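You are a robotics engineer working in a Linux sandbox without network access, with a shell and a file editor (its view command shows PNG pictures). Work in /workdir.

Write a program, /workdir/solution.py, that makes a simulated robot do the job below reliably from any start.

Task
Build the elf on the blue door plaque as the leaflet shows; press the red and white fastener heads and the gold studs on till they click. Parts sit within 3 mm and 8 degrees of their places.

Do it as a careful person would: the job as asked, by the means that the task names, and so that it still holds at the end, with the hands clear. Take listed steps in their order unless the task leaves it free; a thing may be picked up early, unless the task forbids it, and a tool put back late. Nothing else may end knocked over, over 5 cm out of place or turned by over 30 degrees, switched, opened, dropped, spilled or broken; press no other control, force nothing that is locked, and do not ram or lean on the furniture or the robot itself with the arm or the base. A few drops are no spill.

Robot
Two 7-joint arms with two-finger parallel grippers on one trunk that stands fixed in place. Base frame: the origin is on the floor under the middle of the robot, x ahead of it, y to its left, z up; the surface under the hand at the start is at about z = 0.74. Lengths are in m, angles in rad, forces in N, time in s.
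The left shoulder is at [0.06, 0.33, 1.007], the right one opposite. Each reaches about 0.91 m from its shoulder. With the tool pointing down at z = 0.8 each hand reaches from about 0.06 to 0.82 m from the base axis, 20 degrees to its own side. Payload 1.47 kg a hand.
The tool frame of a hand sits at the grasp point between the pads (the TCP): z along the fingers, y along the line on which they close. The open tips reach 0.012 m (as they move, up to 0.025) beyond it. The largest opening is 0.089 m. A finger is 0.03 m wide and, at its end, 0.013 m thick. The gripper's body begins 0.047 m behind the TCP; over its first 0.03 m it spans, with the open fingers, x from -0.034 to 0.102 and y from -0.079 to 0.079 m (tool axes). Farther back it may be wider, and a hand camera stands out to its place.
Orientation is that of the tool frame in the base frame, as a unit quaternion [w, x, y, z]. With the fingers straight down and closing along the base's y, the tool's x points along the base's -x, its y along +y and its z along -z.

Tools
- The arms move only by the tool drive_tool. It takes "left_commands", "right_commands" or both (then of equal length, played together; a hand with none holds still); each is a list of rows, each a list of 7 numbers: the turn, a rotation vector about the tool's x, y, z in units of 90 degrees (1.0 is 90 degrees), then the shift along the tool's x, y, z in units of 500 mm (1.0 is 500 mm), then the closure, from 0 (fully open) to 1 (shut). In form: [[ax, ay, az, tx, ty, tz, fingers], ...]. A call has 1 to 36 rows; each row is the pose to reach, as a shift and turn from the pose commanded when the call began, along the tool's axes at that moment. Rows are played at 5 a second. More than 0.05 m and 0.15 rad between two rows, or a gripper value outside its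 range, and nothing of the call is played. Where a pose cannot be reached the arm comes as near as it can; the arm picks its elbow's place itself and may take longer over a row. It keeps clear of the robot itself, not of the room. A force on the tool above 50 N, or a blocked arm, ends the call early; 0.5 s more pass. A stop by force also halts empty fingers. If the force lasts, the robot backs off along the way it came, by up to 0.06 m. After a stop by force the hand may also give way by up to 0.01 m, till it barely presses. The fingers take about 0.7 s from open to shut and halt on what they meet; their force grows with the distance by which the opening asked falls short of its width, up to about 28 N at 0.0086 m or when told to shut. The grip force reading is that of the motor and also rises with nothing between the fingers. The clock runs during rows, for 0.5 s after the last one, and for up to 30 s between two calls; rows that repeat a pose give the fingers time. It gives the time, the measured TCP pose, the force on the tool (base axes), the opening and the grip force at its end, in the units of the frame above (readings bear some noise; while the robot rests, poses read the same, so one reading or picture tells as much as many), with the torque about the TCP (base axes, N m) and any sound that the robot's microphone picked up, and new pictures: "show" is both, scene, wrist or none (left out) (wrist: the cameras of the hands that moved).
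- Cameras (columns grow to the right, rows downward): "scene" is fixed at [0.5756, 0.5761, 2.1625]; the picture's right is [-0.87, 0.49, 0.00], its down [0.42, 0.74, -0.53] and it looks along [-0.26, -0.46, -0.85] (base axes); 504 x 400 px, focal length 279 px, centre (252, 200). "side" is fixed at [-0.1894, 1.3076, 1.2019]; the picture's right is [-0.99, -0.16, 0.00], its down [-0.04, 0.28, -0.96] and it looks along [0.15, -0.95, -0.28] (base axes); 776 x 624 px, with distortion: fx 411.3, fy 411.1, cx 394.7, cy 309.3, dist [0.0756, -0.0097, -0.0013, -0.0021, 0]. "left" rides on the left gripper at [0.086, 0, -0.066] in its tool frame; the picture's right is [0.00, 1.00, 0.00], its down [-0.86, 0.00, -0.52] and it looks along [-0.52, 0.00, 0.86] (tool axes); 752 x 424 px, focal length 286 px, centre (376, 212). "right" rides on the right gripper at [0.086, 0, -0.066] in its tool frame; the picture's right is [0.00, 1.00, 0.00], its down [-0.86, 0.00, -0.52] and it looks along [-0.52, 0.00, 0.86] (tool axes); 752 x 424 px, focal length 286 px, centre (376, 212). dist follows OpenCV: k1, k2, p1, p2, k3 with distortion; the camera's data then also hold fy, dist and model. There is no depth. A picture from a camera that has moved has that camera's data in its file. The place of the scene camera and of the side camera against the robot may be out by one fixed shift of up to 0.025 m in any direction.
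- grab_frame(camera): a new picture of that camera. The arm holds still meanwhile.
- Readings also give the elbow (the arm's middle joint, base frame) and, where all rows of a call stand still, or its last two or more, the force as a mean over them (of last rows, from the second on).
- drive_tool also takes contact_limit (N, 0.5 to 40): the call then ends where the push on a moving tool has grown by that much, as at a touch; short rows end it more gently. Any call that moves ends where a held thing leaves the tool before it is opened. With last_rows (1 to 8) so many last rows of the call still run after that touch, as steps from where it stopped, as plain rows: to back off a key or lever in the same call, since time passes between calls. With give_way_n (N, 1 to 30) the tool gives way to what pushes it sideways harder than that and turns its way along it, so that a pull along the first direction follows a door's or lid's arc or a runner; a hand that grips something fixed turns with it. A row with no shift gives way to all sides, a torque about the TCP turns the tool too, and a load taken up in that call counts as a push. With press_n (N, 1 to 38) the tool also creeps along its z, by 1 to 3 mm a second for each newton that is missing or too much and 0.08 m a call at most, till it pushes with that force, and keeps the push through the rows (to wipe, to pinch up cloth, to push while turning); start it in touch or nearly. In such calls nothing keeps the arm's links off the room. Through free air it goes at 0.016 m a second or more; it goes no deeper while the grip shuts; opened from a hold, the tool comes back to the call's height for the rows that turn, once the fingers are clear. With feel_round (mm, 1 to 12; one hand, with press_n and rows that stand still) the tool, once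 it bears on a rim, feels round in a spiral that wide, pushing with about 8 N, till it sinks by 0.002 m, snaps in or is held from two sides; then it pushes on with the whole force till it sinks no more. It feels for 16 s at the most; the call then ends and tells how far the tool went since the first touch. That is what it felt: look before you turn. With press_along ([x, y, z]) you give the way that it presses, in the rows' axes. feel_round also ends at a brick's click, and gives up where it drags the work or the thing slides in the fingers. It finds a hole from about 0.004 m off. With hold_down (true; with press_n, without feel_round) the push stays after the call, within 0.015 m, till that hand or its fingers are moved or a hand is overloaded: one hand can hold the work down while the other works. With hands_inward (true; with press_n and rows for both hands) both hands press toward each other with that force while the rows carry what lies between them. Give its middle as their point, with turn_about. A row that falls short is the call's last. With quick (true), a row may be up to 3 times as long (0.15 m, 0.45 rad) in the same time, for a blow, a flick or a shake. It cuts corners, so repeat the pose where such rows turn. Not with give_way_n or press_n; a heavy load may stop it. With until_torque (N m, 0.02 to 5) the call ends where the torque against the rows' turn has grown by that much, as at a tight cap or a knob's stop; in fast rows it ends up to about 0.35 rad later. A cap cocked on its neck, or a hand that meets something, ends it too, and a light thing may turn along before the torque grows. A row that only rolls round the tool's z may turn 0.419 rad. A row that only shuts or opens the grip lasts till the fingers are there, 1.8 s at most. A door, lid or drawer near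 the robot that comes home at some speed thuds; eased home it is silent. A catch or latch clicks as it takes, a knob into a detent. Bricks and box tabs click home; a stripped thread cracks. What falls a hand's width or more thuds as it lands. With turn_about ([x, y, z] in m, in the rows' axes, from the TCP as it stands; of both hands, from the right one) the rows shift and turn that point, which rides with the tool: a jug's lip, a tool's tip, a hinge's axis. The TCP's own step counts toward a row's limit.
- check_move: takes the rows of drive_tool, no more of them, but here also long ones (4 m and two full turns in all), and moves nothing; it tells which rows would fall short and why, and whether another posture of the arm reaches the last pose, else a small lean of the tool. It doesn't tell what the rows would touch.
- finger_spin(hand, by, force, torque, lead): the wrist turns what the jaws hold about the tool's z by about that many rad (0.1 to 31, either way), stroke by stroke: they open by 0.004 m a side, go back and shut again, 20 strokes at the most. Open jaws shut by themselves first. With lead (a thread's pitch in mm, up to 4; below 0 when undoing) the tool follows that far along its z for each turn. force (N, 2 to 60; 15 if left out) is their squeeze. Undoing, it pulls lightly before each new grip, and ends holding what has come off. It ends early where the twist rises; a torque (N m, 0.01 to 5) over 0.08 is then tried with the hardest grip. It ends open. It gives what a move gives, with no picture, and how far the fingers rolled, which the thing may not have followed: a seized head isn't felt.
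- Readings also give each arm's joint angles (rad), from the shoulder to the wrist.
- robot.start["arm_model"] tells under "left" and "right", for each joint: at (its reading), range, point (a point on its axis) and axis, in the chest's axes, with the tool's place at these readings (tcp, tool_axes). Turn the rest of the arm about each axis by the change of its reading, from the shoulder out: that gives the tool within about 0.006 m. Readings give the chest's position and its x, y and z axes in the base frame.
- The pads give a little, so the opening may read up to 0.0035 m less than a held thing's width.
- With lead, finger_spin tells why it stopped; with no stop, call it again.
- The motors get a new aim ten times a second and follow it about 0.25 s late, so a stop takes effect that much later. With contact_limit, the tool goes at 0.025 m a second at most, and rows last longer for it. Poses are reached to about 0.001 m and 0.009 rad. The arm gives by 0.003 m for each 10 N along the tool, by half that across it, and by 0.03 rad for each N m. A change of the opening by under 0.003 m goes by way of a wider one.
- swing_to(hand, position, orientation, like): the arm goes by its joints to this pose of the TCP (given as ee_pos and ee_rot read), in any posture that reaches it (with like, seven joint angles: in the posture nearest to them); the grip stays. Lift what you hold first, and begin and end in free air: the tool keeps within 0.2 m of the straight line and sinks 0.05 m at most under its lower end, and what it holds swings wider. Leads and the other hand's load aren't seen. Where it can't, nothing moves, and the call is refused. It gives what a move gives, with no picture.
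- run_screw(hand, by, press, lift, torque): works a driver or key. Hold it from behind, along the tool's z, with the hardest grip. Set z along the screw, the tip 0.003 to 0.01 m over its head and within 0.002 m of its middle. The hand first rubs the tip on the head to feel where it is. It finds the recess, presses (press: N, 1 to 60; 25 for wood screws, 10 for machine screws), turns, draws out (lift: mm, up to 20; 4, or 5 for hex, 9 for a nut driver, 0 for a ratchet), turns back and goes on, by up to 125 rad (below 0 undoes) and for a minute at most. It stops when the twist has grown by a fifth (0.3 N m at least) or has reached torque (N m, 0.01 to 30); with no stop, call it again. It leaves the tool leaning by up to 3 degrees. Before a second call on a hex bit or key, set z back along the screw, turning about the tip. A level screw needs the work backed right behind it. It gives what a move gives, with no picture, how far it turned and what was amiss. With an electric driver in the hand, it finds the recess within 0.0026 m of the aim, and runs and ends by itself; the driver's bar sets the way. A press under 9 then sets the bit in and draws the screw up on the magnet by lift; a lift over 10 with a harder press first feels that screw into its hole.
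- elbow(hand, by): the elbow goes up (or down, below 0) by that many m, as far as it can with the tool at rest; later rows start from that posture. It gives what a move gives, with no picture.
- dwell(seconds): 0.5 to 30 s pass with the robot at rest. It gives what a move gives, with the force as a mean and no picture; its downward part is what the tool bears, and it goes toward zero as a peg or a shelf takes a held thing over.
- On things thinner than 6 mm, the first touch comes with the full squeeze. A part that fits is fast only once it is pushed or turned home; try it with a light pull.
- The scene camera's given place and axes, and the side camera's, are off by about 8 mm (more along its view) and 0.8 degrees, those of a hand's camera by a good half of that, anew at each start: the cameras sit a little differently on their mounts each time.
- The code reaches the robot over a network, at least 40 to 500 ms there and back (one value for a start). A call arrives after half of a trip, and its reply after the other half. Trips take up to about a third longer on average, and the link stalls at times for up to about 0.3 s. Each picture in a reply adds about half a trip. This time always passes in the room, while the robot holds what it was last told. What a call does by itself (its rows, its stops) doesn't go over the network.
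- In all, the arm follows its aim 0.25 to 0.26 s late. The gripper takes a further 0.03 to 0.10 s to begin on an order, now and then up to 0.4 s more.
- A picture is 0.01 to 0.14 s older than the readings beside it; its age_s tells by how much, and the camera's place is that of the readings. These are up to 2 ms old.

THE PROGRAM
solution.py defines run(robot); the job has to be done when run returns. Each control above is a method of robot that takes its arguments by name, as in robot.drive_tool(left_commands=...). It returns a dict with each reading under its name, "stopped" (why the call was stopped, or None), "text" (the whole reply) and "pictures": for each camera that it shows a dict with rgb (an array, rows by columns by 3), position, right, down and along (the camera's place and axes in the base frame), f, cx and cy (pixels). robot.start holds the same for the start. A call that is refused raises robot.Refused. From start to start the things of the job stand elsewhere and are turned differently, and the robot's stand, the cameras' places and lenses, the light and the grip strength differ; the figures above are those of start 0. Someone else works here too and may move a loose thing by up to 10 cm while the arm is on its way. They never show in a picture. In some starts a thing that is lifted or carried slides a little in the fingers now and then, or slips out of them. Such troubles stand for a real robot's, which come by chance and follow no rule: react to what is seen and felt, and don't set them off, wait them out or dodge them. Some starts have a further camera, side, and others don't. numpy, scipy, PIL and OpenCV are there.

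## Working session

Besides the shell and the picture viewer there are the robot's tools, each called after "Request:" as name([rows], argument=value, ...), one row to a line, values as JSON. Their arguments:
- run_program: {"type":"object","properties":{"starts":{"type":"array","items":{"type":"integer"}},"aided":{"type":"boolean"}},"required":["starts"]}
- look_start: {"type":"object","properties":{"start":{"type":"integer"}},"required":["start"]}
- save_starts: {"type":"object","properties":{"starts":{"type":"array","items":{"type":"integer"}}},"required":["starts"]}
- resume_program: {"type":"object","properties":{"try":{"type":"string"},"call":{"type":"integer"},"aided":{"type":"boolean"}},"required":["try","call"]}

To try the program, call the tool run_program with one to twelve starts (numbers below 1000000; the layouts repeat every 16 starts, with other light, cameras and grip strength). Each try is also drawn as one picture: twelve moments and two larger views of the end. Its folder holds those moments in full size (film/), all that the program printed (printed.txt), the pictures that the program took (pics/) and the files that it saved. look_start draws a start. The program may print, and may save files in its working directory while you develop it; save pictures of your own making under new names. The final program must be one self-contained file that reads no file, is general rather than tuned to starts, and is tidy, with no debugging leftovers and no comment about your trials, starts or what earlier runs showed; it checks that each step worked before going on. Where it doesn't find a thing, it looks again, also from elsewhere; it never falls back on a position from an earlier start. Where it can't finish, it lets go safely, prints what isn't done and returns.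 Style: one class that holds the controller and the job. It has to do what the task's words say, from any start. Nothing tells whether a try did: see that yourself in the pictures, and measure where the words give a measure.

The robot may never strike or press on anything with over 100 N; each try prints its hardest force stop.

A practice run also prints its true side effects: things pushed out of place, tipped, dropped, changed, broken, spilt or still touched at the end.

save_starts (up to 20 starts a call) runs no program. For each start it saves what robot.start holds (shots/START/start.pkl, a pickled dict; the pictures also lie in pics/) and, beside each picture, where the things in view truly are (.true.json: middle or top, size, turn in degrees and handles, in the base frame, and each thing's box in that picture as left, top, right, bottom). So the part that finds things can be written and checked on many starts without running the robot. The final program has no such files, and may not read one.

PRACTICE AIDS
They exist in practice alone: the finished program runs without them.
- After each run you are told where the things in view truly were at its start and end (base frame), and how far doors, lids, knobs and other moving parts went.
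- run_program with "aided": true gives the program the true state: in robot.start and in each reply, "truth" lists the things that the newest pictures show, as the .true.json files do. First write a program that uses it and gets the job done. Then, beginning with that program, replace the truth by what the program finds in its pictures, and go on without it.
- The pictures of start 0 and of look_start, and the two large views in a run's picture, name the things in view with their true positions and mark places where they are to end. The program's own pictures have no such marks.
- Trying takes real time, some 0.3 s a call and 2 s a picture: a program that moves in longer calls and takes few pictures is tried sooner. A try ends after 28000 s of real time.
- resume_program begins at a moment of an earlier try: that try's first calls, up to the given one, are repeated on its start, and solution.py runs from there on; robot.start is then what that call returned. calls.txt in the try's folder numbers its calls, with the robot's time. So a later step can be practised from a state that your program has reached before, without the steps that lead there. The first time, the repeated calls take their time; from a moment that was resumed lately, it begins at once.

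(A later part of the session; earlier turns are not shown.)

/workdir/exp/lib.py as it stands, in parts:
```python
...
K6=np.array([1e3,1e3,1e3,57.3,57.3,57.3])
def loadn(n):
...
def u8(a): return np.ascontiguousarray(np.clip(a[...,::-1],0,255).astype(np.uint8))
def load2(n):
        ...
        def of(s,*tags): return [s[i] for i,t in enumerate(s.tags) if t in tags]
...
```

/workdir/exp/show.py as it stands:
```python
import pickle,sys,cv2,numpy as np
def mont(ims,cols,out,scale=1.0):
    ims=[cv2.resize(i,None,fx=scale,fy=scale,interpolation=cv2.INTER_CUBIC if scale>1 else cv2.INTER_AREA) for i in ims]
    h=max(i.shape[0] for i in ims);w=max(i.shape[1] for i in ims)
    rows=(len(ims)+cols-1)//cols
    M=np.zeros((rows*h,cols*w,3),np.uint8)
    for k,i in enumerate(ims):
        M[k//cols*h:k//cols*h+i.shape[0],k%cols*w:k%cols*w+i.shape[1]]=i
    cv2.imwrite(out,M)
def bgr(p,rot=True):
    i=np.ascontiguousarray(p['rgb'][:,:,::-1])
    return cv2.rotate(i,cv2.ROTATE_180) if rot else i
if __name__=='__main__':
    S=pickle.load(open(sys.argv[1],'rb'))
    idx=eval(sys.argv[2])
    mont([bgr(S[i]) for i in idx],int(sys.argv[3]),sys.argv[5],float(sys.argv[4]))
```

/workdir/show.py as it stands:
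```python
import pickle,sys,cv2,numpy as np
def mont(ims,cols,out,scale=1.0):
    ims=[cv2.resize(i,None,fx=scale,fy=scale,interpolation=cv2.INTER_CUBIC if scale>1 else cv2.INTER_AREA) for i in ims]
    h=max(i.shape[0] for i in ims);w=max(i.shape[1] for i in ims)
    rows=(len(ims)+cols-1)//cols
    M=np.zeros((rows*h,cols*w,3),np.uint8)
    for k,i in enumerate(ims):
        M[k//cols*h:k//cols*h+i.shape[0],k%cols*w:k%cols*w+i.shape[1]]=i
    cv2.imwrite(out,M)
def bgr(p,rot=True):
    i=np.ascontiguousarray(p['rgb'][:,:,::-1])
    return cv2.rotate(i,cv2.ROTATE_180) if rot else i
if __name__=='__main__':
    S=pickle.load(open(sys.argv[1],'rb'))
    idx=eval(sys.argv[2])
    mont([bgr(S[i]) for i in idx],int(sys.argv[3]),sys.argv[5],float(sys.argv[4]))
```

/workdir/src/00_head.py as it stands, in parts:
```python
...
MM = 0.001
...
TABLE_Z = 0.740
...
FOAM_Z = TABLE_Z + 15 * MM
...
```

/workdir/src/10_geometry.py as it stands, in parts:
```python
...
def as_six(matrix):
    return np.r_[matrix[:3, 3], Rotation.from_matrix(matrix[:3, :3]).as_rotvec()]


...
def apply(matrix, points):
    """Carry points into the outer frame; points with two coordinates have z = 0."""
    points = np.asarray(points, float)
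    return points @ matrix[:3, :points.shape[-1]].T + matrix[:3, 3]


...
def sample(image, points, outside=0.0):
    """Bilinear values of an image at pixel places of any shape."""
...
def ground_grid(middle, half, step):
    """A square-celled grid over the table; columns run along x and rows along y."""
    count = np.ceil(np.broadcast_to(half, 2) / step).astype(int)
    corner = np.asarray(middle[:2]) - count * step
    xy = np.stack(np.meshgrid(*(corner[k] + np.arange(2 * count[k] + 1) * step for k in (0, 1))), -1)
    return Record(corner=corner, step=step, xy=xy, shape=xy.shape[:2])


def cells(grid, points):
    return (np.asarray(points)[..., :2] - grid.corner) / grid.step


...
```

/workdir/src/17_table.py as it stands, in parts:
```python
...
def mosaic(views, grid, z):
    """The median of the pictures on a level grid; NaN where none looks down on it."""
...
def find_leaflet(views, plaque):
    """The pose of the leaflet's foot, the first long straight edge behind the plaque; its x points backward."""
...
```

View /workdir/v/a.png

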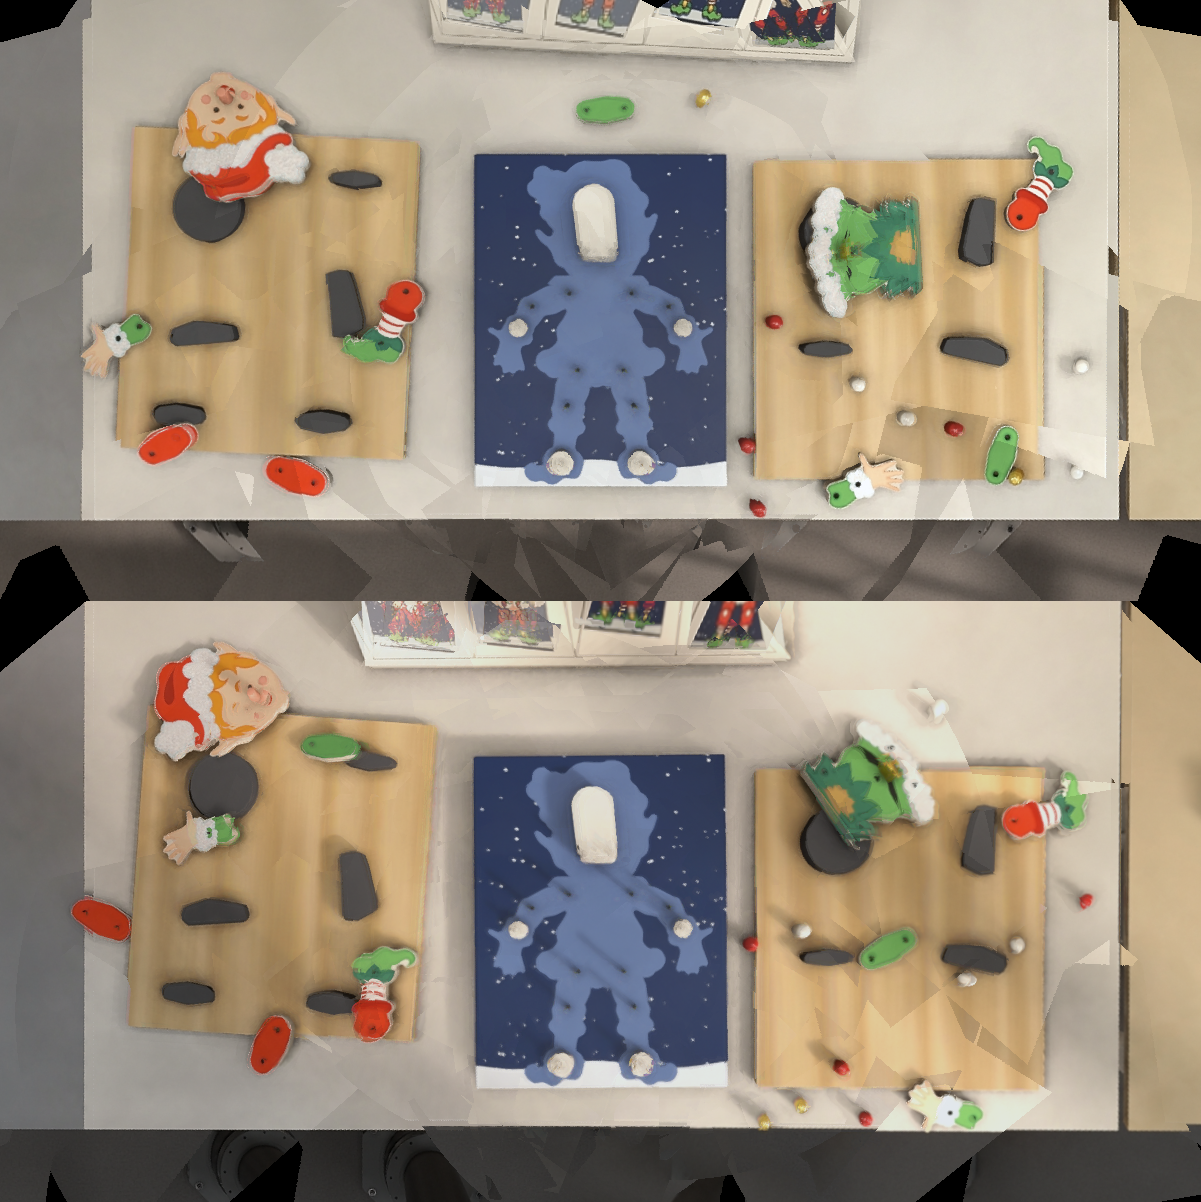

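```bash
cd /workdir && cat exp/e3.py exp/e5.py; cut -c1-260 runs/007_start0/printed.txt | head -70; echo; cut -c1-260 runs/009_start0/printed.txt | tail -50
```

```text
def run(robot):
    b=setup(robot,['left','right']); h='right'
    try:
        d=DR['sleeve',False]; part=close_look(b,h,d,(0.416,-0.376)); S=seat('sleeve',1)
        yaw=best_yaw(h,part,b.plaque[h]@S,(0,np.pi),0)
        G=pick(b,h,part@grasp_pose((0,0),yaw,0,0.028,0.0045),0.028); place(b,h,d,inv(G)@part,S)
        b.park(h); h='left'
        d=DR['thigh',False]; part=close_look(b,h,d,(0.393,0.332)); S=seat('thigh',-1)
        if abs(wrap(yaw_of(part)))>np.pi/2: part=part@flat_pose(0,0,0,np.pi)
        if abs(wrap(yaw_of(b.plaque[h]@S)))>np.pi/2: S=S@flat_pose(0,0,0,np.pi)
        G=pick(b,h,part@grasp_pose((0,0),np.pi,25*DEG,0.034,0.0045),0.034); place(b,h,d,inv(G)@part,S)
        d=DR['thigh',False]; part=close_look(b,h,d,(0.429,0.458)); S=seat('thigh',1)
        if abs(wrap(yaw_of(part)))>np.pi/2: part=part@flat_pose(0,0,0,np.pi)
        if abs(wrap(yaw_of(b.plaque[h]@S)))>np.pi/2: S=S@flat_pose(0,0,0,np.pi)
        G=pick(b,h,part@grasp_pose((0,0),np.pi,0,0.034,0.0045),0.034); place(b,h,d,inv(G)@part,S,off=(0.0008,0.0008))
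        b.park(h)
    finally: b.save()
def red_blob(v,c):
    t=tint(v.rgb); m=((t[...,0]>0.22)).astype(np.uint8); n,l,st,cen=cv2.connectedComponentsWithStats(m); u=project(v,c)
    k=1+np.argmin(np.linalg.norm(cen[1:]-u,axis=1)+1e3*(st[1:,4]<40)); hull=cv2.convexHull(np.argwhere(l==k)[:,::-1].astype(np.float32)); M=cv2.moments(hull)
    return on_level(v,np.array([M['m10'],M['m01']])/M['m00'],c[2])
def run(robot):
    b=setup(robot,['right']); h='right'; P=b.plaque[h]
    try:
        for name,c in (('gold',(0.385,-0.39,.751)),('white',(0.454,-0.28,.751)),('wt',(0.39,-0.46,.745))):
            b.tag=name; b.look_at(h,np.array(c),0.15,0,25*DEG); b.look_at(h,np.array(c),0.15,0,-25*DEG)
        for c,peg,tilt,mode in (((0.443,-0.328,.7515),(31,26.4),0,'grip'),((0.55,-0.149,.7515),(22.5,-49.15),25*DEG,'tip'),((0.424,-0.123,.7455),(-22.5,-49.15),25*DEG,'grip')):
            b.park(h); c=np.array(c); b.tag='red'; b.look_at(h,c,0.15,0,-25*DEG); v=b.look_at(h,c,0.15,0,31*DEG); c=red_blob(v,c); print('cap',c*1e3)
            cap=flat_pose(c[0],c[1],c[2]-0.0055,0)
            G=pick(b,h,cap@grasp_pose((0,0),np.pi,tilt,0.014,-0.002),0.014); held=inv(G)@cap
            S=flat_pose(*apply(P,np.array([*peg,17.7])*MM),0); T=S@inv(held)
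            b.move(h,raised(T,0.04),raised(T,0.006),rest=2); b.tag='hover'; b.look(h)
            b.ease(h,raised(T,0.002)); b.say(h,'aim',T)
            b.ease(h,raised(T,-0.012),step=0.001,contact_limit=3,give_way_n=1); b.say(h,'on',T); b.tag='on'; b.look(h)
            if mode=='grip':
                for lim in(5,8,12,16,22):
                    b.ease(h,raised(b.tool(h),-0.012),step=0.001,contact_limit=lim); b.say(h,'press %d'%lim,T)
                    if 'click' in b.reply['text']: break
                b.look(h); b.set_opening(h,0.022); b.move(h,raised(T,0.03)); b.look(h)
            else:
                b.set_opening(h,0.022); b.move(h,raised(T,0.03)); b.look(h)
                T=pose(tool_turn(np.pi,0),S[:3,3]+[0,0,tip_depth(0)]); b.move(h,raised(T,0.03),raised(T,0.015),opening=0)
                for lim in(2,5,8,12,16,22,30):
                    b.ease(h,raised(b.tool(h),-0.02),step=0.001,contact_limit=lim); b.say(h,'tip %d'%lim,T)
                b.move(h,raised(T,0.03)); b.look(h)
        b.tag='side'; b.move(h,raised(b.tool(h),0.05),opening=0.089); b.look_at(h,apply(P,[0,-0.02,.015]),0.16,0,-25*DEG)
        b.park(h)
    finally: b.save()
left 5 scatter 0.12 [-4.77 -1.01 -1.37 -0.42  0.33 -0.11] [551.85  24.65 753.67  -0.08   0.12 -90.16]
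right 5 scatter 0.16 [-0.9   1.33  2.12  0.01  0.18  0.48] [550.23  24.42 754.95  -0.04   0.01 -90.22]
sleeve misfit 0.04 score 0.95 [ 415.04 -376.41  752.16    1.31    1.49  162.06] slope 1.4
above t72.1 [ 415.2 -376.6  785.2] err [-0.22 -0.5   0.77  0.09 -0.24 -0.01] F [-0.1 -0.8  0.1] w 40.3 0N  
down t73.6 [ 415.4 -375.7  781.4] err [-0.02  0.4   8.97 -0.12 -0.1  -0.01] F [0.4 0.3 1.4] w 40.3 0N stopped in row 4 (right hand): the force on the tool changed by as muc 
shut t75.1 [ 415.4 -375.8  781.8] err [-0.02  0.3   9.37 -0.12 -0.1  -0.01] F [-0.4  1.3  1.1] w 0.0 20N  
lifted t76.8 [ 414.2 -377.2  831.9]  F [-0.2 -0.6  0. ] w 0.0 20N  
in hand [0. 0. 0. 0. 0. 0.] score 0.00 vis 0.00 plaque (array([0.05, 0.45, 0.1 , 0.09, 0.03, 0.04]), 28)
aim t81.1 [540.3 -97.6 850.8] err [-29.45 -72.44  41.     0.09  -0.5  -17.28] F [-0.7 -0.8 -0.1] w 0.0 21N  ['right hand out of reach, approached as far as the arm can: row 1 (row 1: joint 1, 6 at its end (1 is at the shoulder); short by 0.001 m and 0.0 rad)']
aim t82.0 [539.9 -97.4 849.7] err [-29.85 -72.24  39.9    0.11  -0.34 -16.87] F [-0.6 -0.1 -0.2] w 0.0 20N  ['right hand out of reach, approached as far as the arm can: row 1 (row 1: joint 1, 6 at its end (1 is at the shoulder); short by 0.002 m and 0.0 rad)']
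insert t83.1 [540.  -96.3 848.5] err [-29.75 -71.14  58.4    0.05  -0.24 -16.36] F [ 0.  -0.3 -0.3] w 0.0 21N  ['right hand out of reach, approached as far as the arm can: row 2 (row 2: joint 1, 6 at its end (1 is at the shoulder); short by 0.002 m and 0.0 rad
open t84.9 [540.  -96.2 848.6] err [-29.75 -71.04  58.5    0.05  -0.24 -16.36] F [-0.4  0.6  0.3] w 7.8 0N  
after [-0.31  1.2  -3.01  0.21 -1.52  0.27] score 0.19
thigh misfit 0.16 score 0.99 [393.29 331.54 744.85   0.83   0.87  68.76] slope 1.1
above t103.7 [394.  331.8 780.8] err [ 0.05 -0.18 -0.01 -0.05  0.05  0.14] F [ 0.1 -0.1 -0.5] w 45.6 0N  
down t105.4 [394.  331.9 773.9] err [ 0.05 -0.08  5.09 -0.19  0.09  0.05] F [0.7 0.2 1.6] w 45.6 0N stopped in row 5 (left hand): the force on the tool changed by as much 
shut t106.9 [394.  331.8 773.8] err [ 0.05 -0.18  4.99 -0.05  0.08 -0.01] F [ 0.1 -0.1  0.9] w 0.0 23N  
lifted t108.6 [393.9 331.7 824.2]  F [ 0.6  0.8 -1.1] w 0.0 23N  
in hand [ 0. -0. -0.  0.  0.  0.] score 0.00 vis 0.00 plaque (array([ 0.2 ,  0.09, -0.04, -0.02,  0.03, -0.02]), 39)
aim t114.0 [485.3  52.9 808.4] err [-0.59  0.66  0.41  0.15  0.28  0.19] F [ 1.1  0.4 -0.2] w 0.0 23N  
aim t115.1 [486.2  52.5 807.2] err [ 0.31  0.26 -0.79 -0.13 -0.16 -0.43] F [ 0.7 -0.9 -0.9] w 0.0 23N  
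insert t117.8 [485.8  52.4 790.3] err [-0.09  0.16  2.01 -0.14 -0.16  0.14] F [-0.5 -0.2 -0.1] w 0.0 22N  
open t119.4 [485.7  52.3 790.1] err [-0.19  0.06  1.81  0.11  0.05  0.2 ] F [-0.9  0.6  0.3] w 8.1 0N  
after [0. 0. 0. 0. 0. 0.] score 0.00
thigh misfit 0.07 score 0.97 [427.97 458.16 753.3  -20.5   -8.71 122.72] slope 18.2
above t133.0 [421.7 459.3 784.4] err [-0.07  0.6   0.18  0.02  0.2  -0.14] F [-0.8  0.5  0.1] w 46.1 0N  
down t135.4 [421.9 458.9 772.8] err [ 0.13  0.2   0.58  0.04  0.21 -0.24] F [-0.1  0.3  0.1] w 46.1 0N stopped in row 8 (left hand): the force on the tool changed by as much 
shut t137.2 [421.8 458.9 772.7] err [ 0.03  0.2   0.48 -0.06  0.26 -0.26] F [0.7 0.3 0.1] w 34.4 27N  
lifted t138.9 [423.  460.2 822.6]  F [ 0.7  0.6 -0.5] w 34.4 27N  
in hand [ 0.73 -0.05  1.13 -0.15  1.09 -0.38] score 0.86 vis 0.81 plaque (array([ 0.12,  0.4 ,  0.11, -0.04, -0.04, -0.02]), 29)
aim t144.1 [484.7  -1.3 797.8] err [-0.29  0.72 -0.43  0.07  0.04 -0.16] F [ 0.1  0.5 -0.4] w 34.4 28N  
aim t145.2 [485.2  -2.8 797.8] err [ 0.21 -0.78 -0.43  0.07  0.04 -0.16] F [0.9 0.8 0.1] w 34.4 28N  
insert t148.3 [485.3  -2.3 779.7] err [ 0.31 -0.28  1.17 -0.14 -0.11  0.18] F [ 1.3 -0.5 -0.2] w 34.4 28N  
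open t150.0 [485.3  -2.3 779.8] err [ 0.31 -0.28  1.27 -0.14 -0.11  0.18] F [-0.7  1.2  0.4] w 41.6 0N  
after [1.02 0.05 0.56 0.46 0.47 0.51] score 0.91

right 5 scatter 0.12 [-0.63  0.82  1.85 -0.07  0.08  0.39] [550.28  24.67 755.21  -0.08   0.1  -90.15]
cap [ 441.91 -328.6   751.5 ]
above t71.9 [ 441.9 -328.9  783.8] err [-0.01 -0.3  -1.16 -0.11  0.11  0.23] F [ 0.1 -0.8 -0.7] w 25.5 0N  
down t74.0 [ 442.2 -327.9  773.5] err [ 0.29  0.7   0.54 -0.11  0.11 -0.34] F [0.4 0.1 0.7] w 25.5 0N  
shut t75.5 [ 442.2 -327.9  773.5] err [ 0.29  0.7   0.54 -0.11  0.11 -0.34] F [-0.1  0.2 -0.3] w 14.0 28N  
lifted t77.2 [ 441.5 -328.5  822.2]  F [-0.4 -0.5  0.4] w 14.0 28N  
aim t82.0 [577.4  -5.7 802.7] err [ 0.47  0.01  2.35 -0.11  0.11 -0.  ] F [-0.4  0.7 -0.5] w 14.0 27N  
on t85.1 [577.2  -5.9 792.9] err [ 0.27 -0.19 -7.45 -0.11  0.11 -0.  ] F [ 1.7  0.  -0.4] w 14.0 28N stopped in row 13 (right hand): the force on the tool changed by as mu ['heard: snap']
press 5 t87.0 [577.2  -5.9 792.9] err [ 0.27 -0.19 -7.45 -0.11  0.11 -0.  ] F [ 0.1 -0.7 -0.7] w 14.0 28N stopped in row 5 (right hand): the force on the tool changed by as muc 
press 8 t88.8 [577.2  -5.9 792.9] err [ 0.27 -0.19 -7.45 -0.11  0.11 -0.  ] F [-0.1 -0.5  1. ] w 14.0 28N stopped in row 6 (right hand): the force on the tool changed by as muc 
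press 12 t91.0 [577.2  -5.9 792.9] err [ 0.27 -0.19 -7.45 -0.11  0.11 -0.  ] F [ 0.6 -0.5  0.5] w 14.0 28N stopped in row 8 (right hand): the force on the tool changed by as muc 
press 16 t93.6 [577.2  -5.9 792.8] err [ 0.27 -0.19 -7.55 -0.11  0.11 -0.  ] F [0.4 0.3 1.2] w 14.0 28N stopped in row 10 (right hand): the force on the tool changed by as mu 
press 22 t97.2 [578.1  -5.9 791.2] err [ 1.17 -0.19 -9.15 -0.   -0.11 -0.11] F [-3.6 -2.4 14. ] w 14.0 28N  
cap [ 548.6  -149.41  751.5 ]
above t114.9 [ 548.2 -149.4  788.9] err [-0.72  0.01 -0.06 -0.14 -0.07  0.09] F [-1.1 -0.6  0.5] w 26.1 0N  
down t117.0 [ 549.  -149.4  777.3] err [ 0.08  0.01  0.34  0.07  0.29 -0.34] F [ 0.3  0.3 -0.1] w 26.1 0N  
shut t118.5 [ 549.  -149.4  777.3] err [ 0.08  0.01  0.34  0.07  0.29 -0.34] F [-0.4 -0.1 -0.3] w 14.2 28N  
lifted t120.3 [ 548.6 -149.   827.8]  F [-0.6 -0.3 -0.6] w 14.2 28N  
aim t123.8 [501.2   2.1 806.2] err [-0.31 -0.19  1.9  -0.02 -0.    0.11] F [ 0.7 -0.9  0.1] w 14.2 28N  
on t126.7 [501.3   2.4 796.7] err [-0.21  0.11 -7.6  -0.02 -0.    0.11] F [ 1.2  1.2 -1.9] w 14.2 28N stopped in row 12 (right hand): the force on the tool changed by as mu ['heard: snap']
tip 2 t134.6 [500.7   4.5 800.7] err [-0.41  2.22  3.44 -0.23 -0.11 -0.23] F [0.  0.2 1. ] w 0.0 22N stopped in row 12 (right hand): the force on the tool changed by as mu 
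tip 5 t136.1 [500.9   4.7 800.6] err [-0.21  2.42  3.34 -0.23 -0.11 -0.23] F [ 0.4 -0.7  0.8] w 0.0 22N stopped in row 4 (right hand): the force on the tool changed by as muc 
tip 8 t137.8 [501.    4.9 800.6] err [-0.11  2.62  3.34 -0.23 -0.11 -0.23] F [0.2 0.2 0.7] w 0.0 22N stopped in row 6 (right hand): the force on the tool changed by as muc 
tip 12 t140.0 [501.2   5.  800.8] err [ 0.09  2.72  3.54 -0.23 -0.11 -0.23] F [-1.  -0.2  0.7] w 0.0 23N stopped in row 8 (right hand): the force on the tool changed by as muc 
tip 16 t142.6 [501.9   5.7 800.7] err [ 0.79  3.42  3.44 -0.34 -0.11 -0.23] F [-0.3 -0.9  1.8] w 0.0 22N stopped in row 10 (right hand): the force on the tool changed by as mu 
tip 22 t146.0 [502.5   6.5 800.6] err [ 1.39  4.22  3.34 -0.34 -0.11 -0.23] F [-0.9 -1.1  1.8] w 0.0 23N stopped in row 14 (right hand): the force on the tool changed by as mu 
tip 30 t150.4 [503.9   7.7 800.8] err [ 2.79  5.42  3.54 -0.34  0.   -0.23] F [-0.7 -1.9  2.6] w 0.0 23N stopped in row 19 (right hand): the force on the tool changed by as mu 
cap [ 422.83 -123.73  745.5 ]
above t166.2 [ 423.7 -124.3  782.1] err [ 0.54 -0.57 -0.86  0.05  0.04 -0.22] F [-0.6 -0.3 -0.6] w 26.0 0N  
down t167.3 [ 423.9 -124.   781.6] err [ 0.74 -0.27 10.64 -0.06  0.04 -0.25] F [-0.8  0.   1.1] w 26.0 0N stopped in row 3 (right hand): the force on the tool changed by as muc 
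shut t168.8 [ 423.7 -124.   781.6] err [ 0.54 -0.27 10.64  0.05  0.04 -0.22] F [-0.9  0.2  0.1] w 0.0 23N  
lifted t170.6 [ 423.3 -124.6  831.5]  F [1.3 0.  0.3] w 0.0 23N  
aim t174.4 [502.2  46.9 816.3] err [ 0.11 -0.11  1.69  0.    0.    0.  ] F [-0.2  0.1  0.2] w 0.0 23N  
on t178.2 [502.3  47.2 802.2] err [  0.21   0.19 -12.41   0.     0.     0.  ] F [0.  0.9 1.2] w 0.0 23N  
press 5 t180.9 [501.5  47.5 798.3] err [ -0.59   0.49 -16.31   0.     0.     0.  ] F [-0.8  0.9  0.2] w 0.0 22N stopped in row 9 (right hand): the force on the tool changed by as muc 
press 8 t182.9 [501.7  47.5 798.3] err [ -0.39   0.49 -16.31   0.     0.     0.  ] F [-0.7 -0.1  0.6] w 0.0 23N stopped in row 7 (right hand): the force on the tool changed by as muc 
press 12 t185.3 [501.7  47.6 798.3] err [ -0.39   0.59 -16.31   0.     0.     0.  ] F [-0.9  0.8  0.9] w 0.0 23N stopped in row 9 (right hand): the force on the tool changed by as muc 
press 16 t188.2 [501.3  47.6 798.1] err [ -0.79   0.59 -16.51   0.02  -0.11  -0.11] F [-1.  -0.4  1. ] w 0.0 23N stopped in row 12 (right hand): the force on the tool changed by as mu 
press 22 t191.7 [501.6  47.6 798.2] err [ -0.49   0.59 -16.41   0.14  -0.58  -0.09] F [-3.7 -2.6 15.2] w 0.0 22N  
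```

```bash
cd /workdir && cat exp/d2.py; cat sh.py; ls runs/013_start34 runs/013_start34/film | head -40; head -20 runs/013_start34/calls.txt | cut -c1-200
```

```text
exec(open('exp/lib.py').read())
D=pickle.load(open('exp/capdata.pkl','rb')); last=None; ims=[]
for j,(n,k,c,i,tr) in enumerate(D):
    if n!=last: S,st=load2(n); last=n
    V=[S[i],S[i+1]]; sp=[max(spot_caps(v,c,0.02,c[2]),key=lambda s:s.score,default=None) for v in V]
    if None in sp: print(j,'lost'); continue
    E_=[v.camera[:3,3] for v in V]; W=[unit(s.place-e) for s,e in zip(sp,E_)]; A=[np.eye(3)-np.outer(w,w) for w in W]; p=np.linalg.solve(sum(A),sum(a@e for a,e in zip(A,E_)))
    t0=time.time(); up=fit_cap(V,pose(None,p)); dn=fit_cap(V,pose(np.diag([1,-1,-1.]),p))
    fr=max((fit_cap(V,pose(Rotation.from_euler('ZY',(a,b)).as_matrix(),up.pose[:3,3]),(.005,.005,.005,.25,.25)) for a in np.arange(8)*45*DEG for b in (35*DEG,90*DEG)),key=lambda f:f.score)
    hd=[hole_darkness(v,apply(dn.pose,(0,0,-.0055))) for v in V]; f=dn if min(hd)>.3 else up
    print(j,k[0],'sp %.2f %.2f'%(sp[0].score,sp[1].score),'z %.1f'%(f.pose[2,3]*1e3),tr and '%d/%d'%(tr['centre'][2]*1e3,tr['tilt']),'up %.2f dn %.2f free %.2f@%.0f'%(up.score,dn.score,fr.score,slope_of(fr.pose)/DEG),'hole %.1f'%min(hd),end=' | ' if j%2==0 else '\n')
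    for v in V:
        u=np.int32(project(v,f.pose[:3,3])+.5); im=cv2.resize(u8(v.rgb)[u[1]-20:u[1]+20,u[0]-20:u[0]+20],(160,160),interpolation=cv2.INTER_CUBIC)
        H=cv2.convexHull(np.float32(project(v,apply(f.pose,CAP_BODY))))[:,0]
        for q in (H-u+20.5)*4-.5: cv2.circle(im,tuple(np.int32(q+.5)),1,(255,0,0),-1)
        cv2.putText(im,'%d'%j,(1,12),0,.45,(255,0,0))
        if j in(1,2,7,8,9,17,19,26,27,38,41,46,52,54,56,57,59,66): ims.append(im)
mont(ims,12,'v/a.png')
"""python3 sh.py run_dir "idx expr or tag" cols scale [x0 y0 x1 y1]"""
import sys,pickle,cv2,numpy as np
sys.path.insert(0,'exp'); from show import mont
S=pickle.load(open(sys.argv[1]+'/shots.pkl','rb'))
try: idx=list(eval(sys.argv[2]))
except NameError: idx=[i for i,s in enumerate(S) if s.tag in sys.argv[2].split(',')]
box=list(map(int,sys.argv[5:9])) or [0,0,752,424]
ims=[]
for i in idx:
    im=np.ascontiguousarray(S[i].rgb[box[1]:box[3],box[0]:box[2],::-1]); sc=float(sys.argv[4]); im=cv2.resize(im,None,fx=sc,fy=sc,interpolation=cv2.INTER_CUBIC if sc>1 else cv2.INTER_AREA)
    cv2.putText(im,'%d %s'%(i,S[i].tag),(3,14),0,.5,(0,255,255)); ims.append(im)
mont(ims,int(sys.argv[3]),'v/a.png'); print(idx)
runs/013_start34:
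calls.txt
caps.pkl
film
film.png
pics
printed.txt
shots.pkl
solution.py
state.pkl

runs/013_start34/film:
00_0s.png
01_13s.png
02_20s.png
03_34s.png
04_40s.png
05_54s.png
06_59s.png
07_71s.png
08_77s.png
09_91s.png
10_96s.png
11_104s.png
1 1.0 s drive_tool
2 2.1 s swing_to
3 3.2 s drive_tool
4 5.3 s swing_to
5 10.3 s drive_tool
6 13.4 s drive_tool
7 18.2 s drive_tool
8 19.7 s drive_tool
9 19.9 s grab_frame
10 23.1 s drive_tool
11 23.2 s grab_frame
12 26.0 s drive_tool
13 26.2 s grab_frame
14 29.2 s drive_tool
15 29.3 s grab_frame
16 33.5 s drive_tool
17 33.7 s grab_frame
18 37.0 s drive_tool
19 37.2 s grab_frame
20 39.8 s drive_tool
```

```bash
cd /workdir && python3 sh.py runs/009_start0 hover,on 4 2.2 290 200 460 380 && cp v/a.png v/b.png && cat > exp/m2.py <<'E'
exec(open('exp/lib.py').read())
ims=[]
for n in map(int,sys.argv[1:]):
    S,st=load2(n); p=st.plaque; print(n,as_six(p)*K6,as_six(st.leaflet)*K6)
    g=ground_grid((.66,p[1,3]-.1,0),(.36,.5),1.5*MM)
    m=np.nan_to_num(mosaic(S.of('cal','survey'),g,FOAM_Z-4*MM))
    ims.append(np.ascontiguousarray(u8(m).transpose(1,0,2)[::-1,::-1]))
mont(ims,2,'v/a.png')
E
./py exp/m2.py 47 40 43 37
```

```text
[13, 14, 15, 16, 19, 20, 21, 22, 25, 26, 27, 28]
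47 [723.61 114.63 754.     0.     0.    91.58] [962.61 114.63 740.     0.     0.     0.  ]
40 [676.32  73.53 754.     0.     0.    90.32] [903.32  73.53 740.     0.     0.     0.  ]
43 [600.72 -24.5  754.    -0.    -0.   -90.23] [859.22 -24.5  740.     0.     0.    -3.5 ]
37 [600.77  75.86 754.     0.     0.   -89.94] [848.77  75.86 740.     0.     0.    -3.5 ]
```

View /workdir/v/a.png

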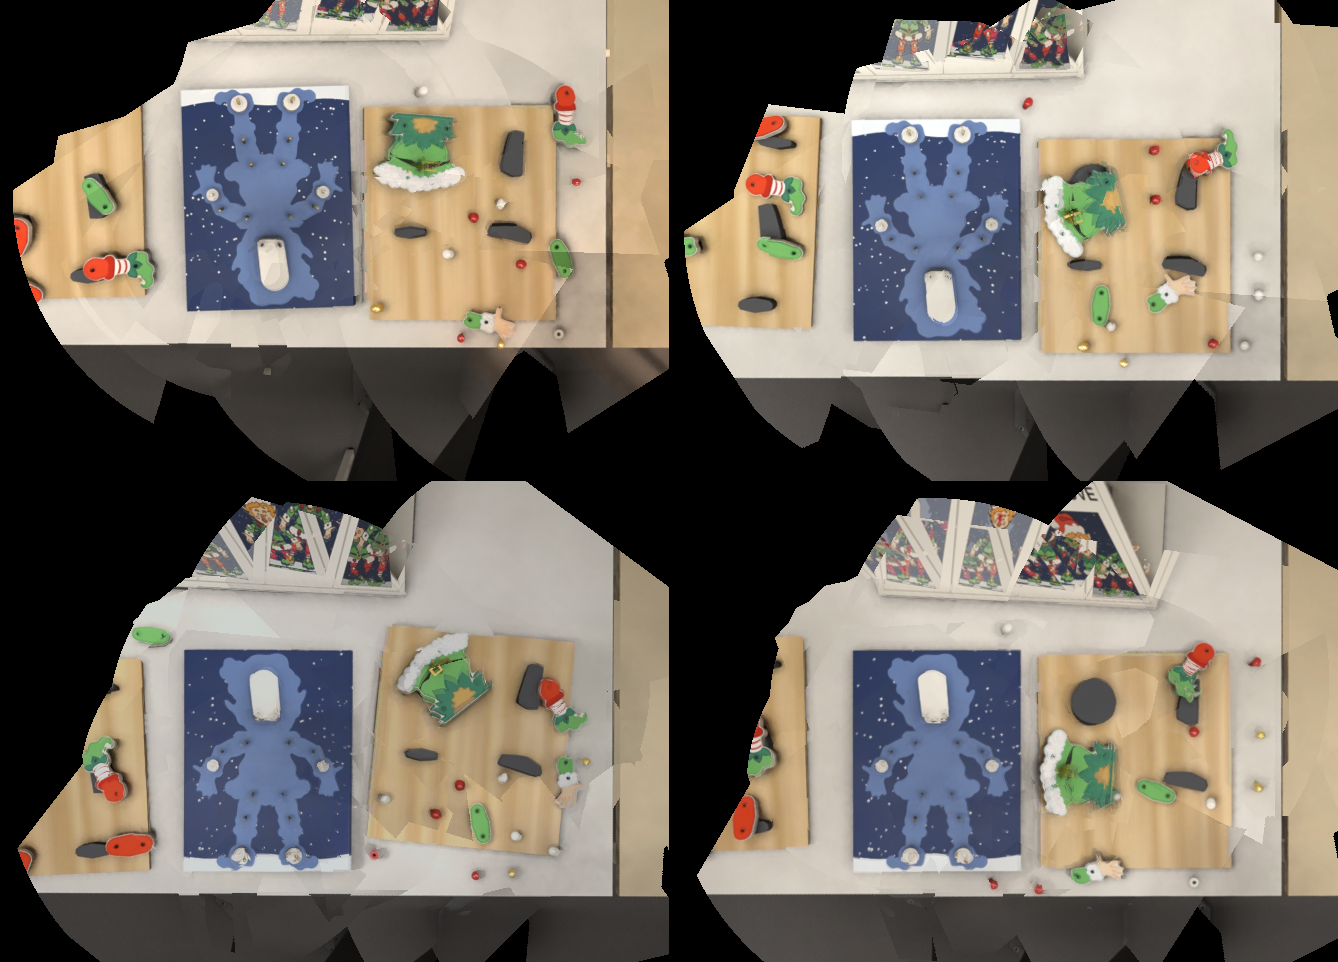

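View /workdir/v/b.png

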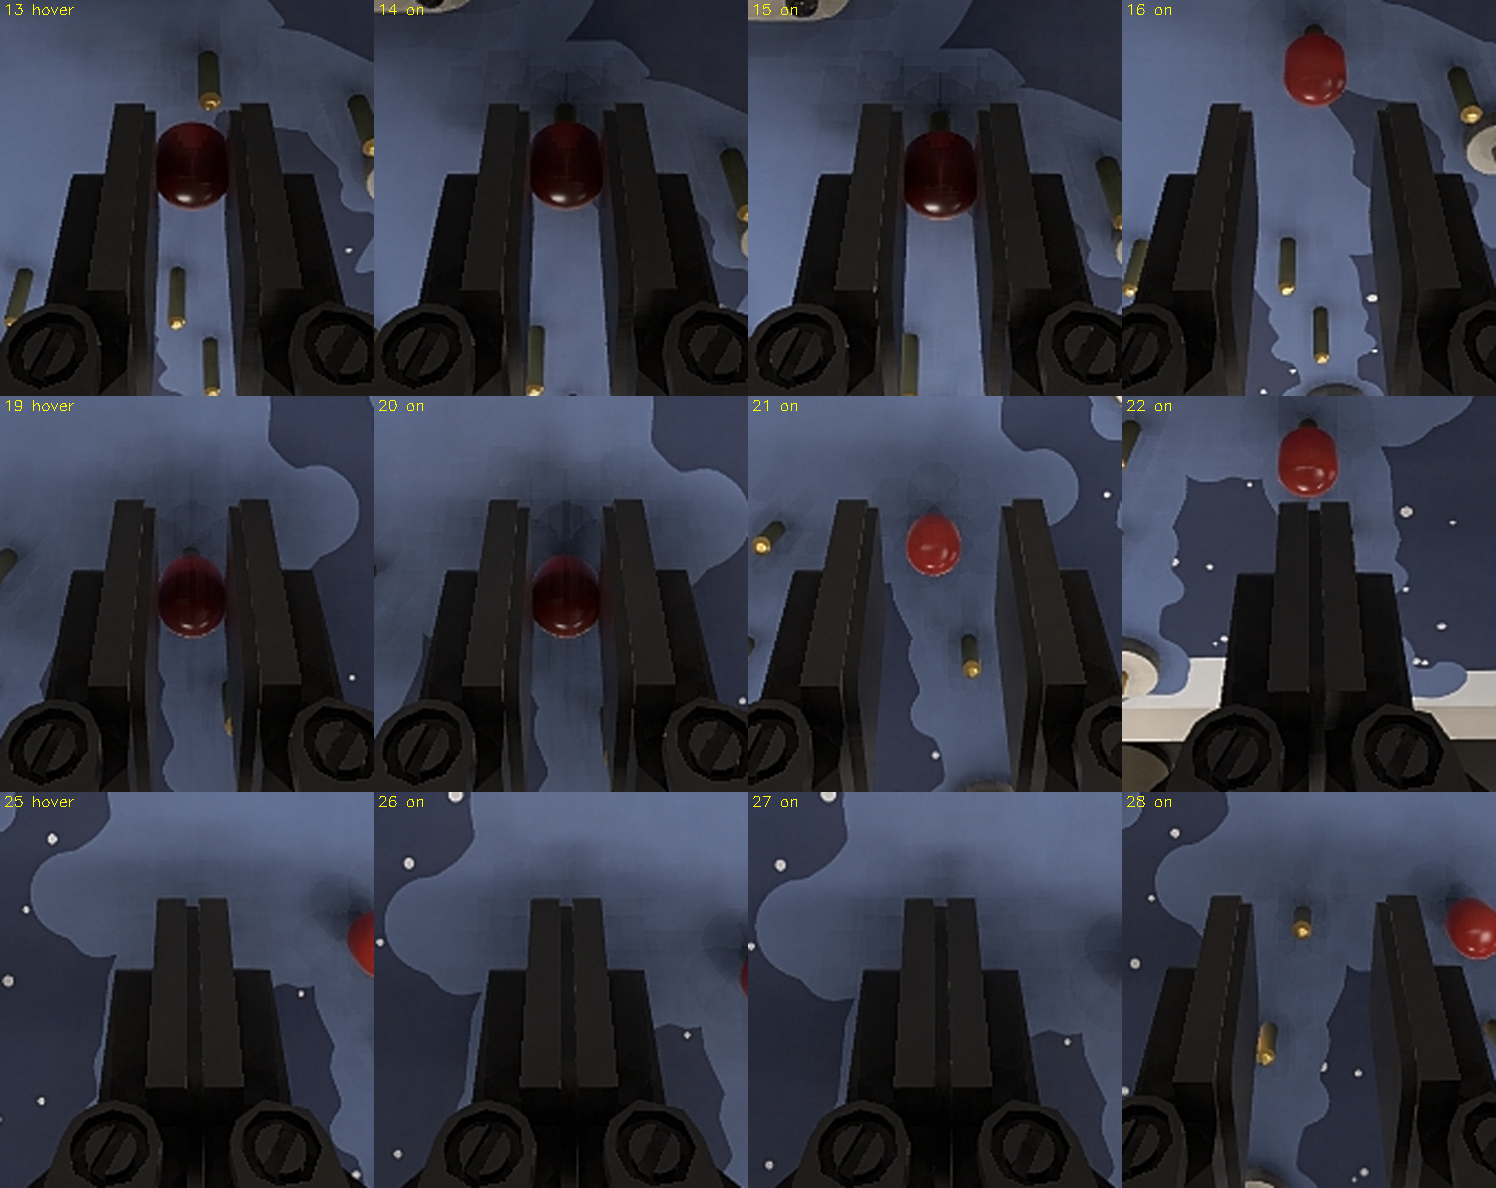

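```bash
cd /workdir && df -h . | tail -1; du -sh runs exp; ls runs/013_start34/pics | head; ls runs/013_start34/pics | wc -l; rm -f exp/parts0.pkl exp/parts1.pkl exp/ba5.pkl exp/spots.pkl; python3 -c "import numpy,cv2,scipy,sys;print(numpy.__version__,cv2.__version__,scipy.__version__,sys.version)"
cat > exp/l1.py <<'E'
exec(open('exp/lib.py').read())
for n in range(16,31):
    S,P,T=loadn(n); p=P['left']; V=list(S)
    foot=find_leaflet(V,p)
    grid=ground_grid(foot[:3,3],(0.08,0.5),1.5*MM)
    shade=cv2.GaussianBlur(np.log(mosaic(V,grid,TABLE_Z).mean(-1)+30),(0,0),0.8,sigmaY=3)
    slope=np.clip(np.nan_to_num(abs(np.gradient(shade,axis=1))),0,0.03)
    ys=np.arange(-.46,.461,.005); s=np.max([sample(slope,cells(grid,apply(foot,np.c_[np.full(len(ys),d),ys]))) for d in(-.0015,0,.0015)],0)
    c=np.convolve(s,np.ones(85),'same'); print(n,''.join('#' if x>.02 else '+' if x>.01 else '.' for x in s[::2]),'%.3f'%ys[c.argmax()])
E
./py exp/l1.py
```

```text
/dev/vda        252G  2.9G   79G   4% /
1.2G	runs
252M	exp
000_left.json
000_left.png
000_right.json
000_right.png
000_scene.json
000_scene.png
000_side.json
000_side.png
012_right.json
012_right.png
66
2.3.5 4.12.0 1.16.1 3.13.15 (main, Aug  5 2026, 12:25:43) [GCC 15.3.0]
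16 ....................+###########################################............................. -0.045
17 ..........................+###########################################....................... 0.015
18 ...........###.......###########################################.........##+..##............. -0.040
19 ............................##########################################...........+###...#.#.+ 0.025
20 .......................##########################################+...................+....... -0.020
21 .............###########################################.....................+............... -0.120
22 .................+......+##########################################+.........#++###..+##+#... -0.005
23 ............###########################################...................................... -0.130
24 ........................###########################################.......................... -0.010
25 ...........................+##########################################+...................... 0.025
26 ......................+##########################################+....................++..... -0.025
27 .........................###########################################+........................ 0.005
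28 ...................+..........###########################################+................... 0.050
29 +#######+##............###########################################........................... -0.020
30 ....+..................###########################################........+.................. -0.020
```

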